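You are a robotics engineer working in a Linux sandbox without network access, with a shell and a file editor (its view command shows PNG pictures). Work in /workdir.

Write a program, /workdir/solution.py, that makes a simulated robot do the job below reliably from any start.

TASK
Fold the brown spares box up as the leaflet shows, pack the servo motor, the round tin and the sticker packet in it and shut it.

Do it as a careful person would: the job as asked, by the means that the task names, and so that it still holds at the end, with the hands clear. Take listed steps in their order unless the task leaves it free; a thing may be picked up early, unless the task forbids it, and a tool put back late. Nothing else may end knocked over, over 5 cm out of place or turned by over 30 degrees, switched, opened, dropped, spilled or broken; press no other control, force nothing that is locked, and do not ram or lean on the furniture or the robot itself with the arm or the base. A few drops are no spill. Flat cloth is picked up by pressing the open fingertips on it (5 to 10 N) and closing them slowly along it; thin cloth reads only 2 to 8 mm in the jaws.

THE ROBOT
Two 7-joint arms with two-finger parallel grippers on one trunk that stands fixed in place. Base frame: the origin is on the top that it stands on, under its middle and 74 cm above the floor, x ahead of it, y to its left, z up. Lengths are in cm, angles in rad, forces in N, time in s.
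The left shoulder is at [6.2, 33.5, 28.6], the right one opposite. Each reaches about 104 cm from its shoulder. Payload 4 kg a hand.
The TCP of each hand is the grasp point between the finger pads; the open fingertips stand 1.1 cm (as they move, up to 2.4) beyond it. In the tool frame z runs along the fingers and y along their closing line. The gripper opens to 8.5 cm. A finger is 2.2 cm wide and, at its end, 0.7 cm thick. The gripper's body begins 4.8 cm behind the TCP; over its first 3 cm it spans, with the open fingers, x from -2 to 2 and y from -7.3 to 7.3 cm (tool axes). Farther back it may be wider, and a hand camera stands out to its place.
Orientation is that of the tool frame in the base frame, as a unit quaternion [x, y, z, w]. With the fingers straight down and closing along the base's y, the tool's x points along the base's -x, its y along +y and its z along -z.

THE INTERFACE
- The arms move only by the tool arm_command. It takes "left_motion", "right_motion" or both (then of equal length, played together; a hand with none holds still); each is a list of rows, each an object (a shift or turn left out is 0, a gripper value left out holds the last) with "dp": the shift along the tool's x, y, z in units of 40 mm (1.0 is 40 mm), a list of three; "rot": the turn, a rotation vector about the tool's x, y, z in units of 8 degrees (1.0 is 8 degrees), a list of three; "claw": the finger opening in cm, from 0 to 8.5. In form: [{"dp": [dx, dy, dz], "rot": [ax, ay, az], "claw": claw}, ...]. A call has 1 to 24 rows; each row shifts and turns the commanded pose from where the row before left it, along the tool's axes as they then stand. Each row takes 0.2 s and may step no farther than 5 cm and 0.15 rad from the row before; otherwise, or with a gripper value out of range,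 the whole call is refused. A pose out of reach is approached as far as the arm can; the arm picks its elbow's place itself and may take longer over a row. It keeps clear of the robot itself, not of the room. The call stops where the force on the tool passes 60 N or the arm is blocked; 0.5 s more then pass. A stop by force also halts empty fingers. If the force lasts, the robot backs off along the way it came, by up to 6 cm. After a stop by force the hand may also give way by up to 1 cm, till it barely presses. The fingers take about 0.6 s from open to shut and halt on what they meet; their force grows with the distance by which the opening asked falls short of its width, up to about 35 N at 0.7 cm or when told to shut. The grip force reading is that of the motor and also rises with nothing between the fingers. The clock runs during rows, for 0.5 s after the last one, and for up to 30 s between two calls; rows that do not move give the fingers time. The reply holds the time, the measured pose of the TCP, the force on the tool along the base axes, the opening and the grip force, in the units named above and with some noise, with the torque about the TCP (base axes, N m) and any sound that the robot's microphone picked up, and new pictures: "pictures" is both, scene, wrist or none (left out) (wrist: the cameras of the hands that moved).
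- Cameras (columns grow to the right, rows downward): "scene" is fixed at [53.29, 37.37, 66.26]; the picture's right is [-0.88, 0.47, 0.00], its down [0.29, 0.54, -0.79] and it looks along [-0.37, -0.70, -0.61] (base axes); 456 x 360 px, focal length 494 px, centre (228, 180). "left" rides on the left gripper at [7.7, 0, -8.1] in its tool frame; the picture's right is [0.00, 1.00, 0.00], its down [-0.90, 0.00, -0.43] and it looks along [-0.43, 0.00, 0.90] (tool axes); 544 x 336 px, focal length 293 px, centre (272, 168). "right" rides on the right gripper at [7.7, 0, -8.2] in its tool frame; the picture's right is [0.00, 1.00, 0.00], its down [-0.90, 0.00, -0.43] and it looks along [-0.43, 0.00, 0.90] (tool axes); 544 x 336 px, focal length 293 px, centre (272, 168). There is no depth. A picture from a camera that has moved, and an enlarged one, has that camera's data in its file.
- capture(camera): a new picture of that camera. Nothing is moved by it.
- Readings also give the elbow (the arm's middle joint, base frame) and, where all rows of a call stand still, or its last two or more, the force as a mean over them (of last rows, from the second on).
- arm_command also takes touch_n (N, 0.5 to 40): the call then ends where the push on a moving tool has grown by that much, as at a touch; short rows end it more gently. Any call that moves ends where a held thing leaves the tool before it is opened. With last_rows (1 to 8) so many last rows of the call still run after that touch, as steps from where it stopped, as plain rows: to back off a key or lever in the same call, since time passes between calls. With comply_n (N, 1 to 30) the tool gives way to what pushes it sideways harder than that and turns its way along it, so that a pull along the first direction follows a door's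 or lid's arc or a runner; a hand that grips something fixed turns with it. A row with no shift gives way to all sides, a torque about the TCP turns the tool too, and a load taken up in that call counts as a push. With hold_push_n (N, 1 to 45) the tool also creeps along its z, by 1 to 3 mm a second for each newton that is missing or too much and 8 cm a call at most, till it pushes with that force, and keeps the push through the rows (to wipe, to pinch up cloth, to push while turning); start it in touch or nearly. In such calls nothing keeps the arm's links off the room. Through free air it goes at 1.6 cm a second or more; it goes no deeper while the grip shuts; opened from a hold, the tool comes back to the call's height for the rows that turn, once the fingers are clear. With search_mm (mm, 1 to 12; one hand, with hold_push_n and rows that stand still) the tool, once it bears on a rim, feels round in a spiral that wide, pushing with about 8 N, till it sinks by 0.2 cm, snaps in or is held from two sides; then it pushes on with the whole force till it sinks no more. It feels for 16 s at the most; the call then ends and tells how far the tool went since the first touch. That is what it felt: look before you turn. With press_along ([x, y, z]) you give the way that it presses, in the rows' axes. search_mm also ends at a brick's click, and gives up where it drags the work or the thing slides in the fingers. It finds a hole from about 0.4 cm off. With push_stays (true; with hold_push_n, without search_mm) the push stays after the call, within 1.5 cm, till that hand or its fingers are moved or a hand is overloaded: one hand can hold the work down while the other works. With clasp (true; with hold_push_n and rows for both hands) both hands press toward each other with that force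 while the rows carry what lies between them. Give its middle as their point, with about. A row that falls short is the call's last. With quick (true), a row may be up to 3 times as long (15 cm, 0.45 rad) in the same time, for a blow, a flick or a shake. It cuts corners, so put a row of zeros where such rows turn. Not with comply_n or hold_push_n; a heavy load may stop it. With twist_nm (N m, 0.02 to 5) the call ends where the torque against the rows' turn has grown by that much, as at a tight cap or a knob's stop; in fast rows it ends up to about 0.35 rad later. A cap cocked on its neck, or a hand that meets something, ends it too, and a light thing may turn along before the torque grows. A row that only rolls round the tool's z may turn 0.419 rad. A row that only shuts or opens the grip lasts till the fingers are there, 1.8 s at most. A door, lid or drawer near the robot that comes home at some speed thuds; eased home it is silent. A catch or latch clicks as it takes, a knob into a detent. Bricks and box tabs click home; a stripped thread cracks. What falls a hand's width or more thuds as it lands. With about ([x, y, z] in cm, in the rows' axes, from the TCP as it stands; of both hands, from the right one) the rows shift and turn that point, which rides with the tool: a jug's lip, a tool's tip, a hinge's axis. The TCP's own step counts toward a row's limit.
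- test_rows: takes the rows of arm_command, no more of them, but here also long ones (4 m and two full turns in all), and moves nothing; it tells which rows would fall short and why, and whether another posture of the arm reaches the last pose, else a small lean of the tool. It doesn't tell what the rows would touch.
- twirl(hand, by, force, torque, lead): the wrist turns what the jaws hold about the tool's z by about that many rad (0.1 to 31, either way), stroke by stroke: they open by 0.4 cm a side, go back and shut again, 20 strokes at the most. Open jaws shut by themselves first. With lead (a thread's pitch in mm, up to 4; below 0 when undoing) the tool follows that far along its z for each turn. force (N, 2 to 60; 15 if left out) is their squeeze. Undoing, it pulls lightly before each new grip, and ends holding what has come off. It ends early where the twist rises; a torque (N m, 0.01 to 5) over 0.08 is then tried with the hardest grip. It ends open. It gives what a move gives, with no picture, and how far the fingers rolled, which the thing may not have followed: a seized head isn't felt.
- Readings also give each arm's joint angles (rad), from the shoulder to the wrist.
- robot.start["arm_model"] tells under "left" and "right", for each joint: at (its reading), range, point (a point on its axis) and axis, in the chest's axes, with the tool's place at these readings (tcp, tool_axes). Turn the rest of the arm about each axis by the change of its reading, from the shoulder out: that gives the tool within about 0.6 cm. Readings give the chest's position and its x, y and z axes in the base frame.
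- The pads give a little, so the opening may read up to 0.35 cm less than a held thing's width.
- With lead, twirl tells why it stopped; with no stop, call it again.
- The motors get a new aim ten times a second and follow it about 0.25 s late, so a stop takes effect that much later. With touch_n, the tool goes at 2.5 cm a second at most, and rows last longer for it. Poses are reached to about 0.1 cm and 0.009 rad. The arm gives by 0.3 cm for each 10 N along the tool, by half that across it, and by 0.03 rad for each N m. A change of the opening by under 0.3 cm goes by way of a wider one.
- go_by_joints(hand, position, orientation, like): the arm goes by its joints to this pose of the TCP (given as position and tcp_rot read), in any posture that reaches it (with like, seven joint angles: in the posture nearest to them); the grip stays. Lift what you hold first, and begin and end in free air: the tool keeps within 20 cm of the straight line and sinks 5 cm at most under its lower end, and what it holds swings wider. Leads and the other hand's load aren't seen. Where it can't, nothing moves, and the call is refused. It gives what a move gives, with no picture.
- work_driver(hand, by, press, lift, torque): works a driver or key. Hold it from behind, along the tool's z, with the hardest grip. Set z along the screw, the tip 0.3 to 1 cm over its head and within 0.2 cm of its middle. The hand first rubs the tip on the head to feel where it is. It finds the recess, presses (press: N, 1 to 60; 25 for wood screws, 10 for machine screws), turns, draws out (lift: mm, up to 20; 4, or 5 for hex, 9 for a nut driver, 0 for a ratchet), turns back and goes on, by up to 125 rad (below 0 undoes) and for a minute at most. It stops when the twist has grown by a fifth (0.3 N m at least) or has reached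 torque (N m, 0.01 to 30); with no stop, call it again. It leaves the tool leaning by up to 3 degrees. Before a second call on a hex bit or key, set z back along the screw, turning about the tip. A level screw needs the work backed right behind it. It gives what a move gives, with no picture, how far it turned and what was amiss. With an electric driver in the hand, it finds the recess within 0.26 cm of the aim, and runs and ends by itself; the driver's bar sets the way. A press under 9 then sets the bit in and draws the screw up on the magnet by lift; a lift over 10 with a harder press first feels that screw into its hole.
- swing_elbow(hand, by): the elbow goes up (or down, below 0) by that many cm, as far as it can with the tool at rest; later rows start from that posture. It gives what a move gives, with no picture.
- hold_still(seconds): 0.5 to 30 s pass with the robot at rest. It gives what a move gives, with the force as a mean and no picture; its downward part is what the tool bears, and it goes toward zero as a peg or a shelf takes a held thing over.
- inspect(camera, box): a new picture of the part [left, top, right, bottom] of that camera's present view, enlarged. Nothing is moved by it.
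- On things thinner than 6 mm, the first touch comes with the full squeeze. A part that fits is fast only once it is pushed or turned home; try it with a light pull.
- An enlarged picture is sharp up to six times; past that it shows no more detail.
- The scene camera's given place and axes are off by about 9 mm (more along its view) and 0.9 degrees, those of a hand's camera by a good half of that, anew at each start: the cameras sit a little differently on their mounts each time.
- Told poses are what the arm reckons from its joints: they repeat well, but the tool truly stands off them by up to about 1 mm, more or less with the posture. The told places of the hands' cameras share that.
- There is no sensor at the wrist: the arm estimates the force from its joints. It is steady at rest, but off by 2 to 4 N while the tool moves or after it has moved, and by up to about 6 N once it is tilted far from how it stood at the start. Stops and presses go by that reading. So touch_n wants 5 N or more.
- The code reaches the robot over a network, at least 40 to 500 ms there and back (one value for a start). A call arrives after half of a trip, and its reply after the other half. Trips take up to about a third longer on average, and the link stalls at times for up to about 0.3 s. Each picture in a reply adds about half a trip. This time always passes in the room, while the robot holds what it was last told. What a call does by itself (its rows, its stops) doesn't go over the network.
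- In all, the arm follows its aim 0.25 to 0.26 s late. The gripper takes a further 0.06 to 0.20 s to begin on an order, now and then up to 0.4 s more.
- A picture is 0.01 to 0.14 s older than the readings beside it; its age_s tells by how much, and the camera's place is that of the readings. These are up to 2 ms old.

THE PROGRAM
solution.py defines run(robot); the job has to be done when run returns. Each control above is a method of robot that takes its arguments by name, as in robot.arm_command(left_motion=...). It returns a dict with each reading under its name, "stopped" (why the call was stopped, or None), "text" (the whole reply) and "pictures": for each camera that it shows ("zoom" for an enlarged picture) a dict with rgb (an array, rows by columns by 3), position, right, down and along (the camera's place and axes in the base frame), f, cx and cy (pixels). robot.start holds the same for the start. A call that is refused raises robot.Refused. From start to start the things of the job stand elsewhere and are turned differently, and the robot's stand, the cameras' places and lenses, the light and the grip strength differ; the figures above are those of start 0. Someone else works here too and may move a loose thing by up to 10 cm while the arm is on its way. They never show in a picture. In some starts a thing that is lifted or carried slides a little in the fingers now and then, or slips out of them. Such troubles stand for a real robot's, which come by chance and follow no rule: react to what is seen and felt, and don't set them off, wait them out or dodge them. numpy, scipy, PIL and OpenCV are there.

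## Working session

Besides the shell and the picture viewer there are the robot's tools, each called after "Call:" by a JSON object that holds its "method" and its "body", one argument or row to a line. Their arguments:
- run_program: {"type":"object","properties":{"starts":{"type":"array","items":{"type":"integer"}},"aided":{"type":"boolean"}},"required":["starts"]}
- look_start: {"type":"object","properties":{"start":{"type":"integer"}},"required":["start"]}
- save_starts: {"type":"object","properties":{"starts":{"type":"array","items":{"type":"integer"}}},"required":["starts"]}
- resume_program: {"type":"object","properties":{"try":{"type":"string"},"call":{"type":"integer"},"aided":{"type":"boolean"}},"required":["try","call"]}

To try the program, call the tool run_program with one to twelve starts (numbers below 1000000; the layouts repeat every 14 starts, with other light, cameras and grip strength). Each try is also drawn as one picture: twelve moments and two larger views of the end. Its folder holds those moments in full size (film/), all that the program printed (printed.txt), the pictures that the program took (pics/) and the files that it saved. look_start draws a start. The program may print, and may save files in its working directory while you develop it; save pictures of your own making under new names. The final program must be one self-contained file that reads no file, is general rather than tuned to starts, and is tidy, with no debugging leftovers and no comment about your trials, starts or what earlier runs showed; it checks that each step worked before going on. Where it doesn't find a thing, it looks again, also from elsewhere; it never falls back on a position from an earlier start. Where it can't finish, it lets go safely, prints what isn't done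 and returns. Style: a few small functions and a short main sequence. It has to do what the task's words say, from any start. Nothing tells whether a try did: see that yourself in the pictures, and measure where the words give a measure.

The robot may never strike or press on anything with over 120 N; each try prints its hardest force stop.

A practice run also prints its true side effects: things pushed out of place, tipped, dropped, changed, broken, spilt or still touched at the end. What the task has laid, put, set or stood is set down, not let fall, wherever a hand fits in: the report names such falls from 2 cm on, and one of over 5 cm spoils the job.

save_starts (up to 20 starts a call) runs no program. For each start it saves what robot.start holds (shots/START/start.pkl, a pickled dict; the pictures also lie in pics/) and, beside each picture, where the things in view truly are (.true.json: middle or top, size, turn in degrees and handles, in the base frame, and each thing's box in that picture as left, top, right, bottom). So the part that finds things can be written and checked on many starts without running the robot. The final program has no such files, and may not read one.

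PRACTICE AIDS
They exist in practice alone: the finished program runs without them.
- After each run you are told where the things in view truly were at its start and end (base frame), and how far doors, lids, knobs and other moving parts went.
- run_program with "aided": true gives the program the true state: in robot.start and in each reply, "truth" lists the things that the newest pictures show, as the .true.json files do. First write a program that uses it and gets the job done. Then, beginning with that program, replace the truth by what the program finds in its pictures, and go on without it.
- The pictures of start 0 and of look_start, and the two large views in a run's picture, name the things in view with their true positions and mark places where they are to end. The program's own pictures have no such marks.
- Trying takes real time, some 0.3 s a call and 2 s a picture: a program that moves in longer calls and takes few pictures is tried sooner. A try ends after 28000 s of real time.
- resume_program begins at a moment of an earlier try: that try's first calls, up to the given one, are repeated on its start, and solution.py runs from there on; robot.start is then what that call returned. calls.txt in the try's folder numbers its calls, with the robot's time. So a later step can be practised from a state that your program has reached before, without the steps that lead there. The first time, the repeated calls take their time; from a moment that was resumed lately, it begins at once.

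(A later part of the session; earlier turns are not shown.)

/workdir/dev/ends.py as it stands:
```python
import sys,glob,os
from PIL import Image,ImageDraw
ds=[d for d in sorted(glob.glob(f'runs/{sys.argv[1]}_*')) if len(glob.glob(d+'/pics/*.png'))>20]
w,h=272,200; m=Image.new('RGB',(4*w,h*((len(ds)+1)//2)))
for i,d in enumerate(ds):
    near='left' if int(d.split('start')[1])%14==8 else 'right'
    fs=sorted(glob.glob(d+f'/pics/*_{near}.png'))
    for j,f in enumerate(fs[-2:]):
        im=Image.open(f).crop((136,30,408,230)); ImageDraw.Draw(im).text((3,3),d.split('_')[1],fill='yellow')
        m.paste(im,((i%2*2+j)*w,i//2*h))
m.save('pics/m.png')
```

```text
truly, at the end (base frame, cm): brown spares box left lid wing middle [36.9, -24.2, 3.3], turned to 94.9 degrees (shut 90.0, open 0.0); brown spares box right lid wing middle [36.9, -8.9, 3.2], turned to 92.4 degrees (shut 90.0, open 0.0); brown spares box left side middle [37.1, -24.7, 2.8], turned to 89.6 degrees (shut 90.0, open 0.0); brown spares box right side middle [37.2, -8.5, 2.8], turned to 89.8 degrees (shut 90.0, open 0.0); brown spares box lid middle [36.6, -16.6, 5.3], turned to 93.0 degrees (shut 90.0, open 0.0); brown spares box back wall middle [29.6, -16.6, 2.8], turned to 87.8 degrees (shut 90.0, open 0.0); brown spares box wall top middle [44.4, -16.6, 5.4], turned to 91.6 degrees (shut 90.0, open 0.0); red t-shirt middle [22.5, 19.8, 2.6], its own corners (two of the hem, then the upper outer ends) [[28.0, 22.1, 0.6], [25.4, 17.4, 0.2], [21.6, 23.1, 0.1], [22.6, 5.2, 0.7]], the middle of its top edge [18.5, 16.0, 0.2], 20% lying open; brown spares box inner wall middle [44.1, -16.6, 2.8], turned to 87.7 degrees (shut 90.0, open 0.0); brown spares box front wall middle [44.6, -16.6, 2.8], turned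 to 89.5 degrees (shut 90.0, open 0.0)
truly, parts that move: brown spares box right front ear turns from 90 (shut) to 0 (open) degrees: -0 at the start, -21.5 to 160.4 on the way, 89.6 at the end; brown spares box right side turns from 90 (shut) to 0 (open) degrees: -0 at the start, -0 to 146.7 on the way, 89.8 at the end; brown spares box left front ear turns from 90 (shut) to 0 (open) degrees: -0 at the start, -26 to 157.1 on the way, 89.6 at the end; brown spares box wall top turns from 90 (shut) to 0 (open) degrees: -0 at the start, -0 to 92.4 on the way, 91.6 at the end; brown spares box front wall turns from 90 (shut) to 0 (open) degrees: -0 at the start, -0.1 to 90.5 on the way, 89.5 at the end; brown spares box inner wall turns from 90 (shut) to 0 (open) degrees: -0 at the start, -0 to 127.1 on the way, 87.7 at the end; brown spares box left side turns from 90 (shut) to 0 (open) degrees: -0 at the start, -0 to 148.3 on the way, 89.6 at the end; brown spares box right back ear turns from 90 (shut) to 0 (open) degrees: 0 at the start, -21.4 to 159.9 on the way, 89.5 at the end
The box is folded, packed and shut.

start 623: the program ran to its end; ended at 1124 s after 407 calls; force stops 0; side effects: none; picture: runs/099_start623/film.png
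truly, at the start (base frame, cm): brown spares box middle [29.0, -25.7, 0.1], turned 117.0 degrees; servo motor middle [38.6, -50.0, 1.0], turned -85.0 degrees; brown spares box inside top [28.9, -25.7, 0.2], turned 117.0 degrees; round tin middle [26.2, -48.5, 1.0], turned 65.0 degrees; sticker packet middle [10.1, -51.3, 0.9], turned 37.0 degrees; brown spares box inner wall middle [43.1, -18.4, 0.1], turned to -0.0 degrees (shut 90.0, open 0.0); brown spares box wall top middle [40.6, -19.7, 0.1], turned to -0.0 degrees (shut 90.0, open 0.0); brown spares box right front ear middle [33.2, -11.5, 0.1], turned to -0.0 degrees (shut 90.0, open 0.0); brown spares box front wall middle [38.0, -21.0, 0.1], turned to -0.0 degrees (shut 90.0, open 0.0); brown spares box left side middle [33.9, -35.2, 0.1], turned to -0.0 degrees (shut 90.0, open 0.0); brown spares box left back ear middle [25.0, -39.8, 0.1], turned to 0.0 degrees (shut 90.0, open 0.0); brown spares box left front ear middle [43.0, -30.6, 0.1], turned to -0.0 degrees (shut 90.0, open 0.0); brown spares box right side middle [24.1, -16.1, 0.1], turned to -0.0 degrees (shut 90.0, open 0.0)
truly, at the end (base frame, cm): brown spares box right lid wing middle [36.1, -8.5, 3.3], turned to 92.5 degrees (shut 90.0, open 0.0); brown spares box left lid wing middle [36.1, -23.8, 3.3], turned to 94.0 degrees (shut 90.0, open 0.0); brown spares box right side middle [36.3, -8.1, 2.8], turned to 90.0 degrees (shut 90.0, open 0.0); brown spares box left side middle [36.3, -24.3, 2.8], turned to 89.8 degrees (shut 90.0, open 0.0); brown spares box lid middle [35.8, -16.1, 5.3], turned to 92.8 degrees (shut 90.0, open 0.0); brown spares box back wall middle [28.8, -16.1, 2.8], turned to 87.8 degrees (shut 90.0, open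 0.0); brown spares box wall top middle [43.6, -16.2, 5.4], turned to 91.3 degrees (shut 90.0, open 0.0); red t-shirt middle [22.5, 19.8, 2.6], its own corners (two of the hem, then the upper outer ends) [[28.0, 22.1, 0.6], [25.4, 17.4, 0.2], [21.6, 23.1, 0.1], [22.6, 5.2, 0.7]], the middle of its top edge [18.5, 16.0, 0.2], 20% lying open; brown spares box lid flap middle [42.9, -16.2, 3.0], turned to 87.0 degrees (shut 90.0, open 0.0); brown spares box inner wall middle [43.3, -16.2, 2.8], turned to 87.9 degrees (shut 90.0, open 0.0); brown spares box front wall middle [43.8, -16.2, 2.8], turned to 89.5 degrees (shut 90.0, open 0.0)
truly, parts that move: brown spares box inner wall turns from 90 (shut) to 0 (open) degrees: -0 at the start, -0 to 136.9 on the way, 87.9 at the end; brown spares box wall top turns from 90 (shut) to 0 (open) degrees: -0 at the start, -0.1 to 92.6 on the way, 91.3 at the end; brown spares box right front ear turns from 90 (shut) to 0 (open) degrees: -0 at the start, -20.8 to 159.6 on the way, 89.6 at the end; brown spares box front wall turns from 90 (shut) to 0 (open) degrees: -0 at the start, -0.1 to 90.5 on the way, 89.5 at the end; brown spares box left side turns from 90 (shut) to 0 (open) degrees: -0 at the start, -0 to 147 on the way, 89.8 at the end; brown spares box left back ear turns from 90 (shut) to 0 (open) degrees: 0 at the start, -22.2 to 160.9 on the way, 89.5 at the end; brown spares box left front ear turns from 90 (shut) to 0 (open) degrees: -0 at the start, -22.2 to 157.2 on the way, 89.6 at the end; brown spares box right side turns from 90 (shut) to 0 (open) degrees: -0 at the start, -0.1 to 146.5 on the way, 90 at the end
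The box is folded, packed and shut.

start 624: the program ran to its end; ended at 1373 s after 537 calls; force stops 0; side effects: none; picture: runs/099_start624/film.png
truly, at the start (base frame, cm): brown spares box middle [19.9, 16.3, 0.1], turned 140.0 degrees; servo motor middle [20.5, 42.2, 1.0], turned 19.0 degrees; brown spares box inside top [19.8, 16.2, 0.2], turned 140.0 degrees; round tin middle [42.2, 27.6, 1.0], turned 11.0 degrees; sticker packet middle [34.4, 35.1, 0.9], turned 19.0 degrees; leaflet middle [34.3, -7.0, 13.8], turned -139.0 degrees; brown spares box left side middle [28.1, 9.4, 0.1], turned to -0.0 degrees (shut 90.0, open 0.0); brown spares box left front ear middle [34.6, 17.1, 0.1], turned to -0.0 degrees (shut 90.0, open 0.0); brown spares box left back ear middle [21.6, 1.7, 0.1], turned to 0.0 degrees (shut 90.0, open 0.0); brown spares box front wall middle [26.4, 24.0, 0.1], turned to -0.0 degrees (shut 90.0, open 0.0); brown spares box wall top middle [28.3, 26.2, 0.1], turned to -0.0 degrees (shut 90.0, open 0.0); brown spares box back wall middle [13.4, 8.6, 0.1], turned to -0.0 degrees (shut 90.0, open 0.0); brown spares box left lid wing middle [14.3, -5.5, 0.1], turned to 0.0 degrees (shut 90.0, open 0.0); brown spares box inner wall middle [30.1, 28.4, 0.1], turned to -0.0 degrees (shut 90.0, open 0.0); brown spares box lid middle [7.1, 1.1, 0.1], turned to 0.0 degrees (shut 90.0, open 0.0); brown spares box right side middle [11.7, 23.2, 0.1], turned to -0.0 degrees (shut 90.0, open 0.0)
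truly, at the end (base frame, cm): brown spares box middle [35.6, 23.2, 0.5], turned 112.0 degrees; servo motor middle [20.5, 42.2, 1.0], turned 19.0 degrees; brown spares box inside top [35.5, 23.2, 0.6], turned 112.0 degrees; round tin middle [54.5, 14.4, 1.0], turned -10.0 degrees; sticker packet middle [22.9, 47.4, 0.9], turned 40.0 degrees; leaflet middle [33.6, -6.2, 13.8], turned -140.0 degrees; brown spares box left lid wing middle [22.4, 8.9, 6.0], turned to 74.2 degrees (shut 90.0, open 0.0); brown spares box right side middle [32.7, 30.8, 3.1], turned to 89.9 degrees (shut 90.0, open 0.0); brown spares box left back ear middle [31.1, 15.8, 3.3], turned to 91.9 degrees (shut 90.0, open 0.0); brown spares box right lid wing middle [16.5, 23.6, 6.1], turned to 96.6 degrees (shut 90.0, open 0.0); brown spares box left side middle [38.8, 15.8, 3.1], turned to 91.4 degrees (shut 90.0, open 0.0); brown spares box right back ear middle [27.2, 25.5, 3.4], turned to 91.9 degrees (shut 90.0, open 0.0); brown spares box lid flap middle [11.4, 13.4, 9.6], turned to 0.9 degrees (shut 90.0, open 0.0); brown spares box lid middle [18.5, 16.3, 4.2], turned to 43.0 degrees (shut 90.0, open 0.0); brown spares box wall top middle [42.6, 26.0, 5.4], turned to 92.7 degrees (shut 90.0, open 0.0); brown spares box back wall middle [26.3, 19.5, 0.5], turned to -10.5 degrees (shut 90.0, open 0.0)
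truly, parts that move: brown spares box left side turns from 90 (shut) to 0 (open) degrees: -0 at the start, -0 to 145.7 on the way, 91.4 at the end; brown spares box left front ear turns from 90 (shut) to 0 (open) degrees: -0 at the start, -18.6 to 160.7 on the way, 89.6 at the end; brown spares box left back ear turns from 90 (shut) to 0 (open) degrees: 0 at the start, -18.5 to 158.9 on the way, 91.9 at the end; brown spares box front wall turns from 90 (shut) to 0 (open) degrees: -0 at the start, -0.4 to 90.5 on the way, 89.5 at the end; brown spares box wall top turns from 90 (shut) to 0 (open) degrees: -0 at the start, -0 to 102.2 on the way, 92.7 at the end; brown spares box back wall turns from 90 (shut) to 0 (open) degrees: -0 at the start, -50.8 to 81.8 on the way, -10.5 at the end; brown spares box left lid wing turns from 90 (shut) to 0 (open) degrees: 0 at the start, 0 to 155.5 on the way, 74.2 at the end; brown spares box inner wall turns from 90 (shut) to 0 (open) degrees: -0 at the start, -0 to 105.9 on the way, 86.5 at the end
Not done: folding the lid, packing, shutting the box (the lid did not stay in the near hand).

start 625: the program ran to its end; ended at 1068 s after 388 calls; force stops 0; side effects: none; picture: runs/099_start625/film.png
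truly, at the start (base frame, cm): brown spares box middle [25.9, -15.9, 0.1], turned 106.0 degrees; servo motor middle [33.8, -39.2, 1.0], turned 120.0 degrees; brown spares box inside top [25.8, -15.9, 0.2], turned 106.0 degrees; round tin middle [24.7, -37.4, 1.0], turned 89.0 degrees; sticker packet middle [15.6, -37.3, 0.9], turned 70.0 degrees; brown spares box inner wall middle [41.1, -11.4, 0.1], turned to -0.0 degrees (shut 90.0, open 0.0); brown spares box wall top middle [38.4, -12.2, 0.1], turned to -0.0 degrees (shut 90.0, open 0.0); brown spares box front wall middle [35.6, -13.0, 0.1], turned to -0.0 degrees (shut 90.0, open 0.0); brown spares box right front ear middle [32.7, -2.7, 0.1], turned to -0.0 degrees (shut 90.0, open 0.0); brown spares box left front ear middle [38.6, -23.3, 0.1], turned to -0.0 degrees (shut 90.0, open 0.0); brown spares box right side middle [22.9, -5.5, 0.1], turned to -0.0 degrees (shut 90.0, open 0.0); brown spares box left side middle [28.9, -26.2, 0.1], turned to -0.0 degrees (shut 90.0, open 0.0)
truly, at the end (base frame, cm): brown spares box right lid wing middle [37.0, -8.5, 3.2], turned to 92.2 degrees (shut 90.0, open 0.0); brown spares box left lid wing middle [36.6, -23.8, 3.2], turned to 94.7 degrees (shut 90.0, open 0.0); brown spares box left side middle [36.8, -24.3, 2.8], turned to 89.4 degrees (shut 90.0, open 0.0); brown spares box right side middle [37.2, -8.1, 2.8], turned to 90.4 degrees (shut 90.0, open 0.0); brown spares box lid middle [36.5, -16.2, 5.3], turned to 93.1 degrees (shut 90.0, open 0.0); brown spares box back wall middle [29.5, -16.0, 2.8], turned to 87.8 degrees (shut 90.0, open 0.0); brown spares box wall top middle [44.3, -16.4, 5.4], turned to 90.5 degrees (shut 90.0, open 0.0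); brown spares box lid flap middle [43.7, -16.3, 2.9], turned to 86.8 degrees (shut 90.0, open 0.0); brown spares box inner wall middle [44.0, -16.4, 2.8], turned to 88.7 degrees (shut 90.0, open 0.0); brown spares box front wall middle [44.5, -16.4, 2.8], turned to 89.5 degrees (shut 90.0, open 0.0); red t-shirt middle [22.5, 29.8, 2.6], its own corners (two of the hem, then the upper outer ends) [[28.0, 32.1, 0.6], [25.4, 27.4, 0.2], [21.6, 33.1, 0.1], [22.6, 15.2, 0.7]], the middle of its top edge [18.5, 26.0, 0.2], 20% lying open
truly, parts that move: brown spares box inner wall turns from 90 (shut) to 0 (open) degrees: -0 at the start, -0.1 to 136.7 on the way, 88.7 at the end; brown spares box wall top turns from 90 (shut) to 0 (open) degrees: -0 at the start, -0.1 to 91.6 on the way, 90.5 at the end; brown spares box front wall turns from 90 (shut) to 0 (open) degrees: -0 at the start, -0 to 90.5 on the way, 89.5 at the end; brown spares box right front ear turns from 90 (shut) to 0 (open) degrees: -0 at the start, -23 to 158.6 on the way, 89.6 at the end; brown spares box left front ear turns from 90 (shut) to 0 (open) degrees: -0 at the start, -21.6 to 159.7 on the way, 89.6 at the end; brown spares box right side turns from 90 (shut) to 0 (open) degrees: -0 at the start, -0 to 147.2 on the way, 90.4 at the end; brown spares box left side turns from 90 (shut) to 0 (open) degrees: -0 at the start, -0 to 146.7 on the way, 89.4 at the end; brown spares box left back ear turns from 90 (shut) to 0 (open) degrees: 0 at the start, -21.5 to 161.4 on the way, 89.5 at the end
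The box is folded, packed and shut.
```

```bash
cd /workdir; python3 dev/ends.py 099; ls runs/099_start624/pics | wc -l; cat runs/099_start624/calls.txt | sed -n 365,540p | awk '{printf "%s:%s:%s ", $1,$2,substr($4,1,4)}'
```

```text
186
365:916.5:arm_ 366:918.5:arm_ 367:918.6:capt 368:918.9:capt 369:930.8:go_b 370:932.6:arm_ 371:934.3:arm_ 372:935.5:arm_ 373:946.1:hold 374:947.8:arm_ 375:949.2:arm_ 376:949.4:capt 377:949.6:capt 378:951.4:arm_ 379:953.1:arm_ 380:955.4:go_b 381:957.8:go_b 382:959.6:go_b 383:964.0:arm_ 384:972.7:hold 385:975.4:arm_ 386:975.5:capt 387:975.7:capt 388:987.4:go_b 389:989.8:arm_ 390:991.5:arm_ 391:992.9:arm_ 392:995.8:arm_ 393:997.0:arm_ 394:998.6:arm_ 395:1003.7:go_b 396:1005.9:go_b 397:1007.3:go_b 398:1011.8:arm_ 399:1020.4:hold 400:1023.1:arm_ 401:1023.2:capt 402:1023.4:capt 403:1030.8:arm_ 404:1032.1:go_b 405:1034.3:go_b 406:1035.7:go_b 407:1040.1:arm_ 408:1048.8:hold 409:1051.4:arm_ 410:1051.6:capt 411:1051.8:capt 412:1058.9:arm_ 413:1060.0:go_b 414:1062.2:go_b 415:1063.7:go_b 416:1068.2:arm_ 417:1076.8:hold 418:1079.5:arm_ 419:1079.6:capt 420:1079.9:capt 421:1087.4:arm_ 422:1089.0:arm_ 423:1090.7:arm_ 424:1092.1:arm_ 425:1097.2:go_b 426:1098.8:arm_ 427:1100.4:go_b 428:1102.0:arm_ 429:1102.2:capt 430:1102.4:capt 431:1109.3:go_b 432:1111.1:arm_ 433:1112.8:arm_ 434:1114.2:arm_ 435:1115.7:arm_ 436:1117.1:arm_ 437:1120.0:go_b 438:1121.9:arm_ 439:1122.0:capt 440:1122.2:capt 441:1124.5:go_b 442:1136.7:go_b 443:1138.5:arm_ 444:1140.2:arm_ 445:1144.0:arm_ 446:1145.9:arm_ 447:1148.5:arm_ 448:1150.2:arm_ 449:1152.0:arm_ 450:1153.7:arm_ 451:1154.9:arm_ 452:1159.5:arm_ 453:1161.0:arm_ 454:1162.7:arm_ 455:1164.5:arm_ 456:1166.7:arm_ 457:1169.3:go_b 458:1170.6:arm_ 459:1183.0:go_b 460:1184.7:arm_ 461:1184.8:capt 462:1185.0:capt 463:1189.1:go_b 464:1191.0:arm_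 465:1192.6:arm_ 466:1193.9:arm_ 467:1195.3:arm_ 468:1196.7:arm_ 469:1199.6:go_b 470:1201.7:arm_ 471:1201.8:capt 472:1202.0:capt 473:1204.3:go_b 474:1216.5:go_b 475:1218.4:arm_ 476:1220.0:arm_ 477:1223.8:arm_ 478:1225.7:arm_ 479:1228.4:arm_ 480:1229.8:arm_ 481:1230.9:arm_ 482:1232.1:arm_ 483:1233.1:arm_ 484:1234.2:arm_ 485:1236.0:arm_ 486:1238.7:arm_ 487:1240.7:arm_ 488:1240.9:capt 489:1241.1:capt 490:1242.7:capt 491:1242.9:capt 492:1245.8:arm_ 493:1247.4:arm_ 494:1249.1:arm_ 495:1250.7:arm_ 496:1252.3:go_b 497:1254.0:arm_ 498:1267.6:go_b 499:1269.0:arm_ 500:1269.2:capt 501:1269.4:capt 502:1281.4:go_b 503:1283.4:arm_ 504:1285.2:arm_ 505:1287.5:arm_ 506:1289.1:arm_ 507:1290.5:arm_ 508:1293.5:go_b 509:1295.4:arm_ 510:1295.5:capt 511:1295.8:capt 512:1298.4:go_b 513:1310.6:go_b 514:1313.2:arm_ 515:1314.9:arm_ 516:1318.8:arm_ 517:1320.9:arm_ 518:1323.8:arm_ 519:1325.2:arm_ 520:1327.0:arm_ 521:1328.5:arm_ 522:1329.8:arm_ 523:1334.4:arm_ 524:1335.8:arm_ 525:1337.4:arm_ 526:1339.1:arm_ 527:1341.1:arm_ 528:1343.8:go_b 529:1345.0:arm_ 530:1357.4:go_b 531:1359.1:arm_ 532:1359.2:capt 533:1359.5:capt 534:1368.2:arm_ 535:1369.8:arm_ 536:1371.1:arm_ 537:1372.5:arm_ 
```

View /workdir/pics/m.png

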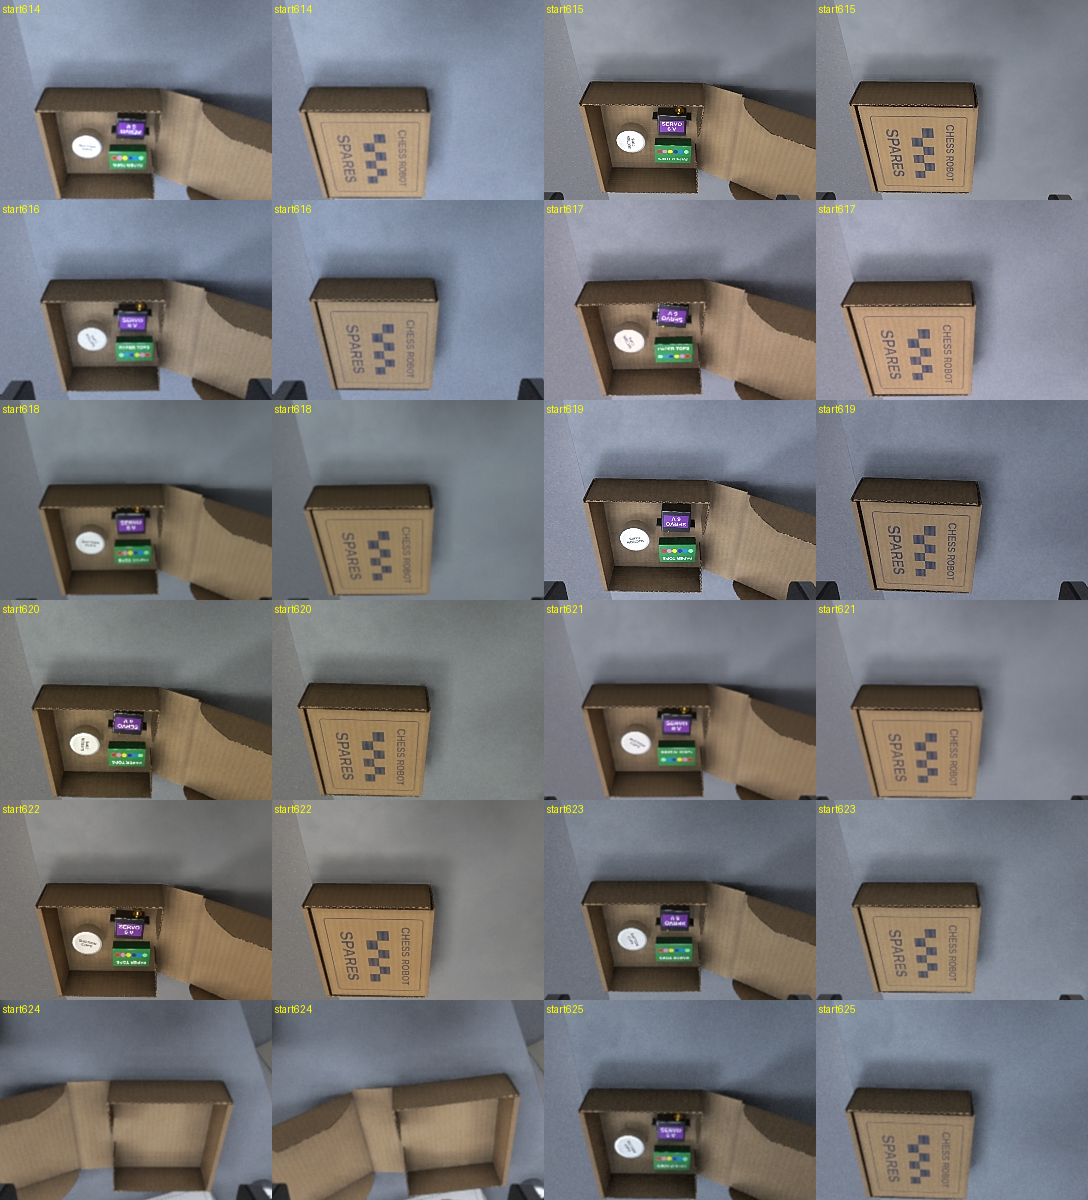

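View /workdir/runs/099_start624/film.png

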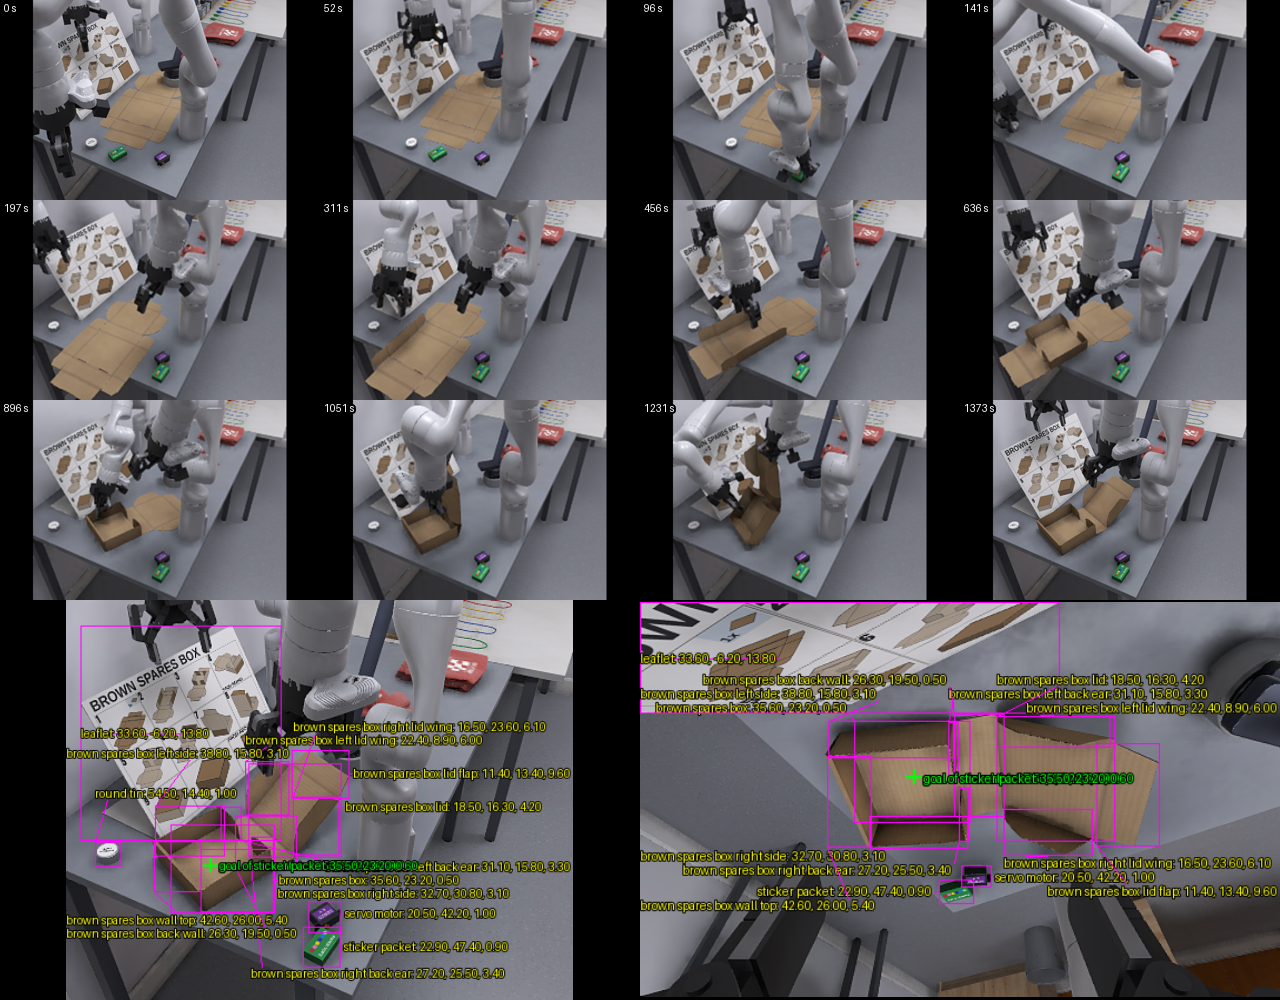

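```bash
cd /workdir; ls runs/099_start624/pics | grep png | tail -34 | tr '\n' ' '; sed -n 256,300p src/d_fold.py; cat dev/mont.py
```

```text
385_right.png 386_left.png 397_right.png 398_left.png 415_right.png 416_left.png 425_right.png 426_left.png 435_right.png 436_left.png 451_right.png 452_left.png 461_right.png 462_left.png 470_right.png 471_left.png 480_right.png 481_left.png 491_right.png 492_left.png 514_right.png 515_left.png 524_right.png 525_left.png 542_right.png 543_left.png 544_right.png 545_left.png 554_right.png 555_left.png 564_right.png 565_left.png 587_right.png 588_left.png     arm.rise()


def fold_wing(arm, box):
    """Sweeps the wing on this arm's side far inward, while the other hand holds the lid upright."""
    def at(u, v, z=14, lean=45):
        return box.way((u - FRONT, arm.side * (7.72 + v), z), hand_axes(0, lean, 75 * arm.side))

    path = []
    for angle, radius in ((-35, 4.2), (0, 3.7), (25, 3.7), (50, 3.7), (75, 3.8), (90, 3.9), (105, 2.8), (120, 3.6),
                          (138, 3.7), (163, 3.7)):
        c, s = cs(angle)
        path.append(at(radius * s - 0.1 * c + (1.1 if angle > 90 else -1.1), radius * c + 0.1 * s + 0.45))
    arm.grip(0)
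    for way in (at(10, 8.5, 24, 24), at(-3.6, 8.3, 17, 35), path[0]):
        arm.jump(way)
    arm.go(*path[1:], step=1)
    arm.wait(8)
    arm.go(at(6.3, -3), at(12, 5, 22, 24))


def hand_lid_over(giver, taker, box):
    grip = lid_grip(taker, box, 3)
    taker.jump(grip.back(11).moved(box.shift(4 * taker.side * V)))
    taker.go(grip.back(11), grip)
    pinch(taker, "the lid")
    giver.grip(2.5)
    giver.go(giver.aim.back(10), giver.aim.back(10).moved(box.shift((8, 6 * giver.side, 0))))


def fold_flap(far, near, box):
    """With the flap in the far hand, lays the lid back and bends the flap forward."""
    def flap(wall, angle, claw=0):
        out, (c, s) = slope(180 - wall - angle), cs(np.interp(angle, (0, 60), (22, 27)))
        R = axes_from(V * c - out * s, -out * c - V * s)
        return box.way(lid_point(wall, 0, LID, 2) + 1.5 * out, R).opened(claw)

    hold_down(near, box, 2, -1, 0, 20, -40)
    far.grip(1.2)
    far.go(lid_grip(far, box, 1.2), flap(90, 0, 1.2), step=1)
    pinch(far, "the flap")
    far.go(*[flap(*angles) for angles in ((80, 15), (70, 32), (62, 50), (54, 66), (44, 82), (37, 95), (32, 105))],
            step=1.5, swing=0.1)
    far.wait(4)
    far.go(flap(32, 85), flap(32, 65), step=1.5)
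import sys,cv2,numpy as np
# usage: mont.py cols width files...
cols=int(sys.argv[1]); w=int(sys.argv[2]); fs=sys.argv[3:]
ims=[]
for f in fs:
    i=cv2.imread(f)
    if i is None: print('missing',f); continue
    i=cv2.resize(i,(w,int(i.shape[0]*w/i.shape[1])),interpolation=cv2.INTER_CUBIC if w>i.shape[1] else cv2.INTER_AREA)
    cv2.putText(i,f.split('/')[-1][:-4],(4,14),0,0.5,(0,255,255),1,cv2.LINE_AA); ims.append(i)
rows=[]
for r in range(0,len(ims),cols):
    row=ims[r:r+cols]; h=max(i.shape[0] for i in row)
    row=[np.pad(i,((0,h-i.shape[0]),(0,0),(0,0))) for i in row]+[np.zeros((h,w,3),np.uint8)]*(cols-len(row))
    rows.append(np.hstack(row))
cv2.imwrite('/workdir/pics/m.png',np.vstack(rows))
```

```bash
cd /workdir; P=runs/099_start624/pics; python3 dev/mont.py 3 520 $P/435_right.png $P/436_left.png $P/451_right.png $P/452_left.png $P/461_right.png $P/462_left.png $P/470_right.png $P/471_left.png $P/480_right.png $P/481_left.png $P/524_right.png $P/525_left.png
```

```text
(no output)
```

View /workdir/pics/m.png

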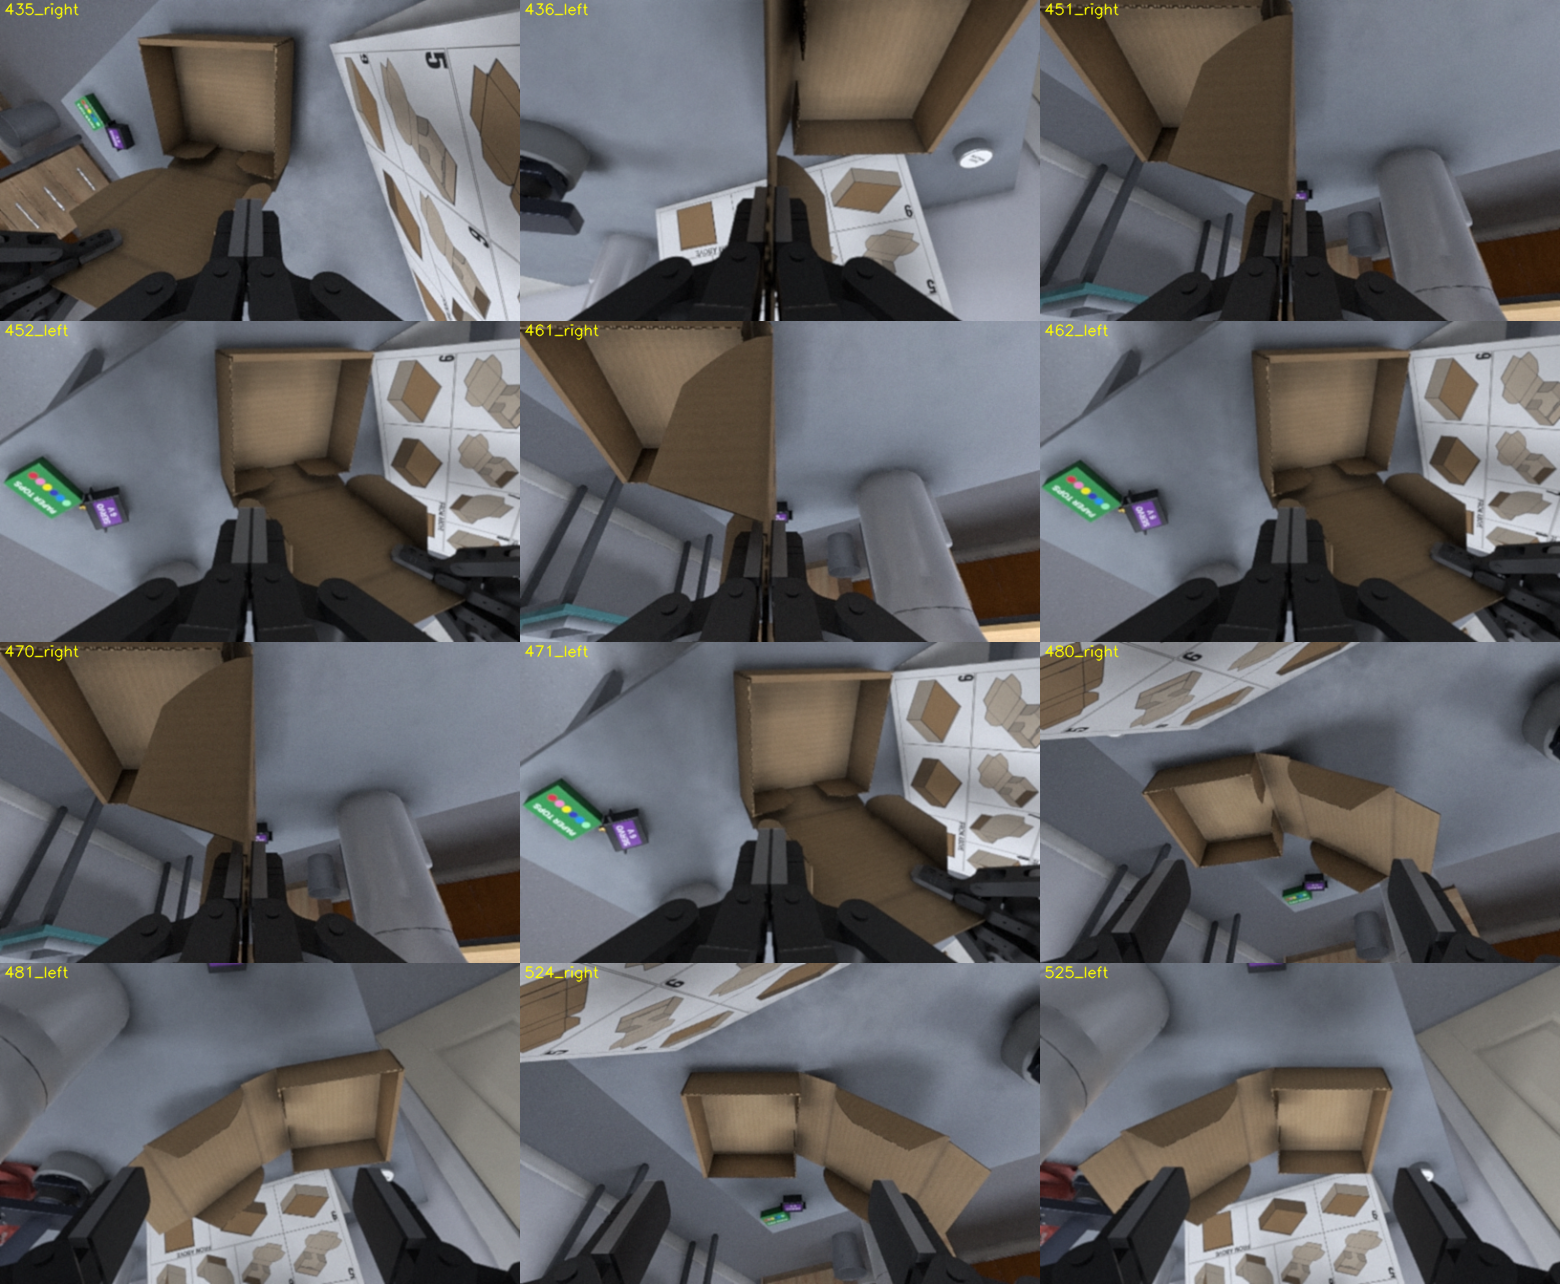

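```bash
cd /workdir; grep -n "class View" -A22 src/*.py | cut -d- -f3- | head -40; grep -n "def measure_card" -A32 src/c_see.py; grep -n "def view" -A12 src/b_arm.py; cat runs/099_start624/pics/451_right.json; ls runs/099_start624/pics | grep png | head -44 | tr '\n' ' '; cat dev/pk.py | head -30
```

```text
src/c_see.py:78:class View:
    """A picture with its camera's place, corrected by the mount's error (shift and turn in the camera's axes)."""

    def __init__(self, picture, mount, flip=1):
        self.picture, self.mount = picture, mount
        self.place = vec(*picture["position"]) * flip
        self.axes = (vec(*(picture[name] for name in ("right", "down", "along"))) * flip).T
        logs = np.log(cv2.GaussianBlur(picture["rgb"].astype(np.float32), (0, 0), 0.7) + 6)
        self.light = logs.mean(2)
        tint = logs[..., :2] - logs[..., 1:]
        self.red, self.yellow = np.moveaxis(tint - colour_cast(tint[self.light > np.median(self.light) - 0.8]), 2, 0)
        self.brown = np.clip(np.minimum(self.red + self.yellow, 3 * self.yellow) / 0.45, 0, 1)
        self.pale = self.light - 2 * np.maximum(np.hypot(self.red, self.yellow) - 0.1, 0)

    def project(self, points):
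        seen = ((points - self.place) @ self.axes - self.mount[:3]) @ turn(self.mount[3:], 1)
        centre = vec(self.picture["cx"], self.picture["cy"]) - 0.5
        return centre + self.picture["f"] * seen[..., :2] / np.maximum(seen[..., 2:], 1)

    def from_above(self, image, z, outside=0):
        """The image as it would lie on the table's grid at this height."""
        pixels = np.float32(np.clip(self.project(GRID + z * UP), -9, 9999))
        return cv2.remap(np.float32(image), pixels, None, cv2.INTER_LINEAR, borderValue=outside)
202:def measure_card(views, box, fold, creases):
203-    """Fits the card near where it is expected and measures these creases afresh."""
204-    box, fold, share = fit_card(views, box, fold, (16, 8, 4, 2))
205-    for _ in creases[:2]:
206-        for name in creases:
207-            fold[name] = scan_crease(views, box, fold, name)
208-        box, fold, share = fit_card(views, box, fold, (8, 4, 2))
209-    return box, fold, share
210-
211-
212-def find_table_edge(views, box):
213-    """The table's edge ahead of the card, as a frame on it whose u points off the table."""
214-    def score(placed):
215-        total = 0
216-        for view in views:
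217-            inner, outer = (view.project(placed(np.linspace(-35 * V, 25 * V, 41) + u * U)) for u in (-width, width))
218-            bare = np.maximum(sample(view.brown, inner), sample(view.brown, outer)) < 0.8
219-            steps = [sample(image, inner) - sample(image, outer) for image in (view.light, view.red, view.yellow)]
220-            total += np.linalg.norm(np.nansum(bare * np.clip(steps, -0.12, 0.12), 2), axis=0)
221-        return total
222-
223-    edge = Frame(*box.pose + (27, 0, 0))
224-    for width, spread, step in ((1.2, (22, 0, 40), (1, 1, 2.5)), (0.4, (1.5, 0, 3), (0.25, 1, 0.5))):
225-        edge, _ = search(score, edge, spread, step)
226-    return edge
227-
228-
229-def find_leaflet(views):
230-    """The frame under the leaflet's white board with u toward its reader, or None if it does not stand in view."""
231-    def border(inset):
232-        foot = [v * V + inset * BOARD_SLOPE for v in np.linspace(-19, 19, 12)]
233-        sides = [v * V + r * BOARD_SLOPE for v in (BOARD[1] - inset, inset - BOARD[1]) for r in np.linspace(2, 20, 6)]
234-        return BOARD[0] * U + np.array(foot + sides)
147:    def view(self, post=None):
148-        """A picture from where the hand is, or from this waypoint."""
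149-        if post:
150-            self.stand_at(post)
151-        return View(self.robot.capture(camera=self.name)["pictures"][self.name], self.mount, self.flip)
152-
153-
154-def subdivide(start, path, step, swing, least=1):
155-    """Waypoints along the path that lie no more than step cm and swing rad apart."""
156-    ways = []
157-    for end in path:
158-        shift, spin = end.p - start.p, Rotation.from_matrix(start.R.T @ end.R).as_rotvec()
159-        count = max(least, int(np.ceil(max(np.linalg.norm(shift) / step, np.linalg.norm(spin) / swing))))
{"position": [30.01, 5.5, 24.02], "right": [-0.9661, -0.2582, -0.0], "down": [-0.1575, 0.5895, 0.7922], "along": [-0.2046, 0.7654, -0.6102], "f": 292.7, "cx": 272.0, "cy": 168.0, "age_s": 0.052}000_left.png 000_right.png 000_scene.png 012_right.png 016_right.png 020_right.png 024_left.png 028_left.png 032_left.png 033_left.png 038_left.png 048_left.png 052_right.png 053_left.png 054_left.png 058_left.png 062_right.png 063_left.png 064_left.png 068_left.png 078_left.png 082_right.png 083_left.png 098_right.png 099_left.png 111_right.png 112_left.png 113_right.png 116_left.png 120_left.png 123_left.png 135_right.png 136_left.png 157_right.png 158_left.png 171_right.png 172_left.png 193_right.png 194_left.png 212_right.png 213_left.png 225_right.png 226_left.png 244_right.png import sys,pickle,numpy as np
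from PIL import Image
ims=[]
for f in sys.argv[2:]:
    d=pickle.load(open(f,'rb'))
    for p in d['pics']: ims.append(Image.fromarray(p['rgb']))
c=int(sys.argv[1]); w,h=ims[0].size
m=Image.new('RGB',(c*w,((len(ims)+c-1)//c)*h))
for i,im in enumerate(ims): m.paste(im,((i%c)*w,(i//c)*h))
m.save('pics/m.png')
```

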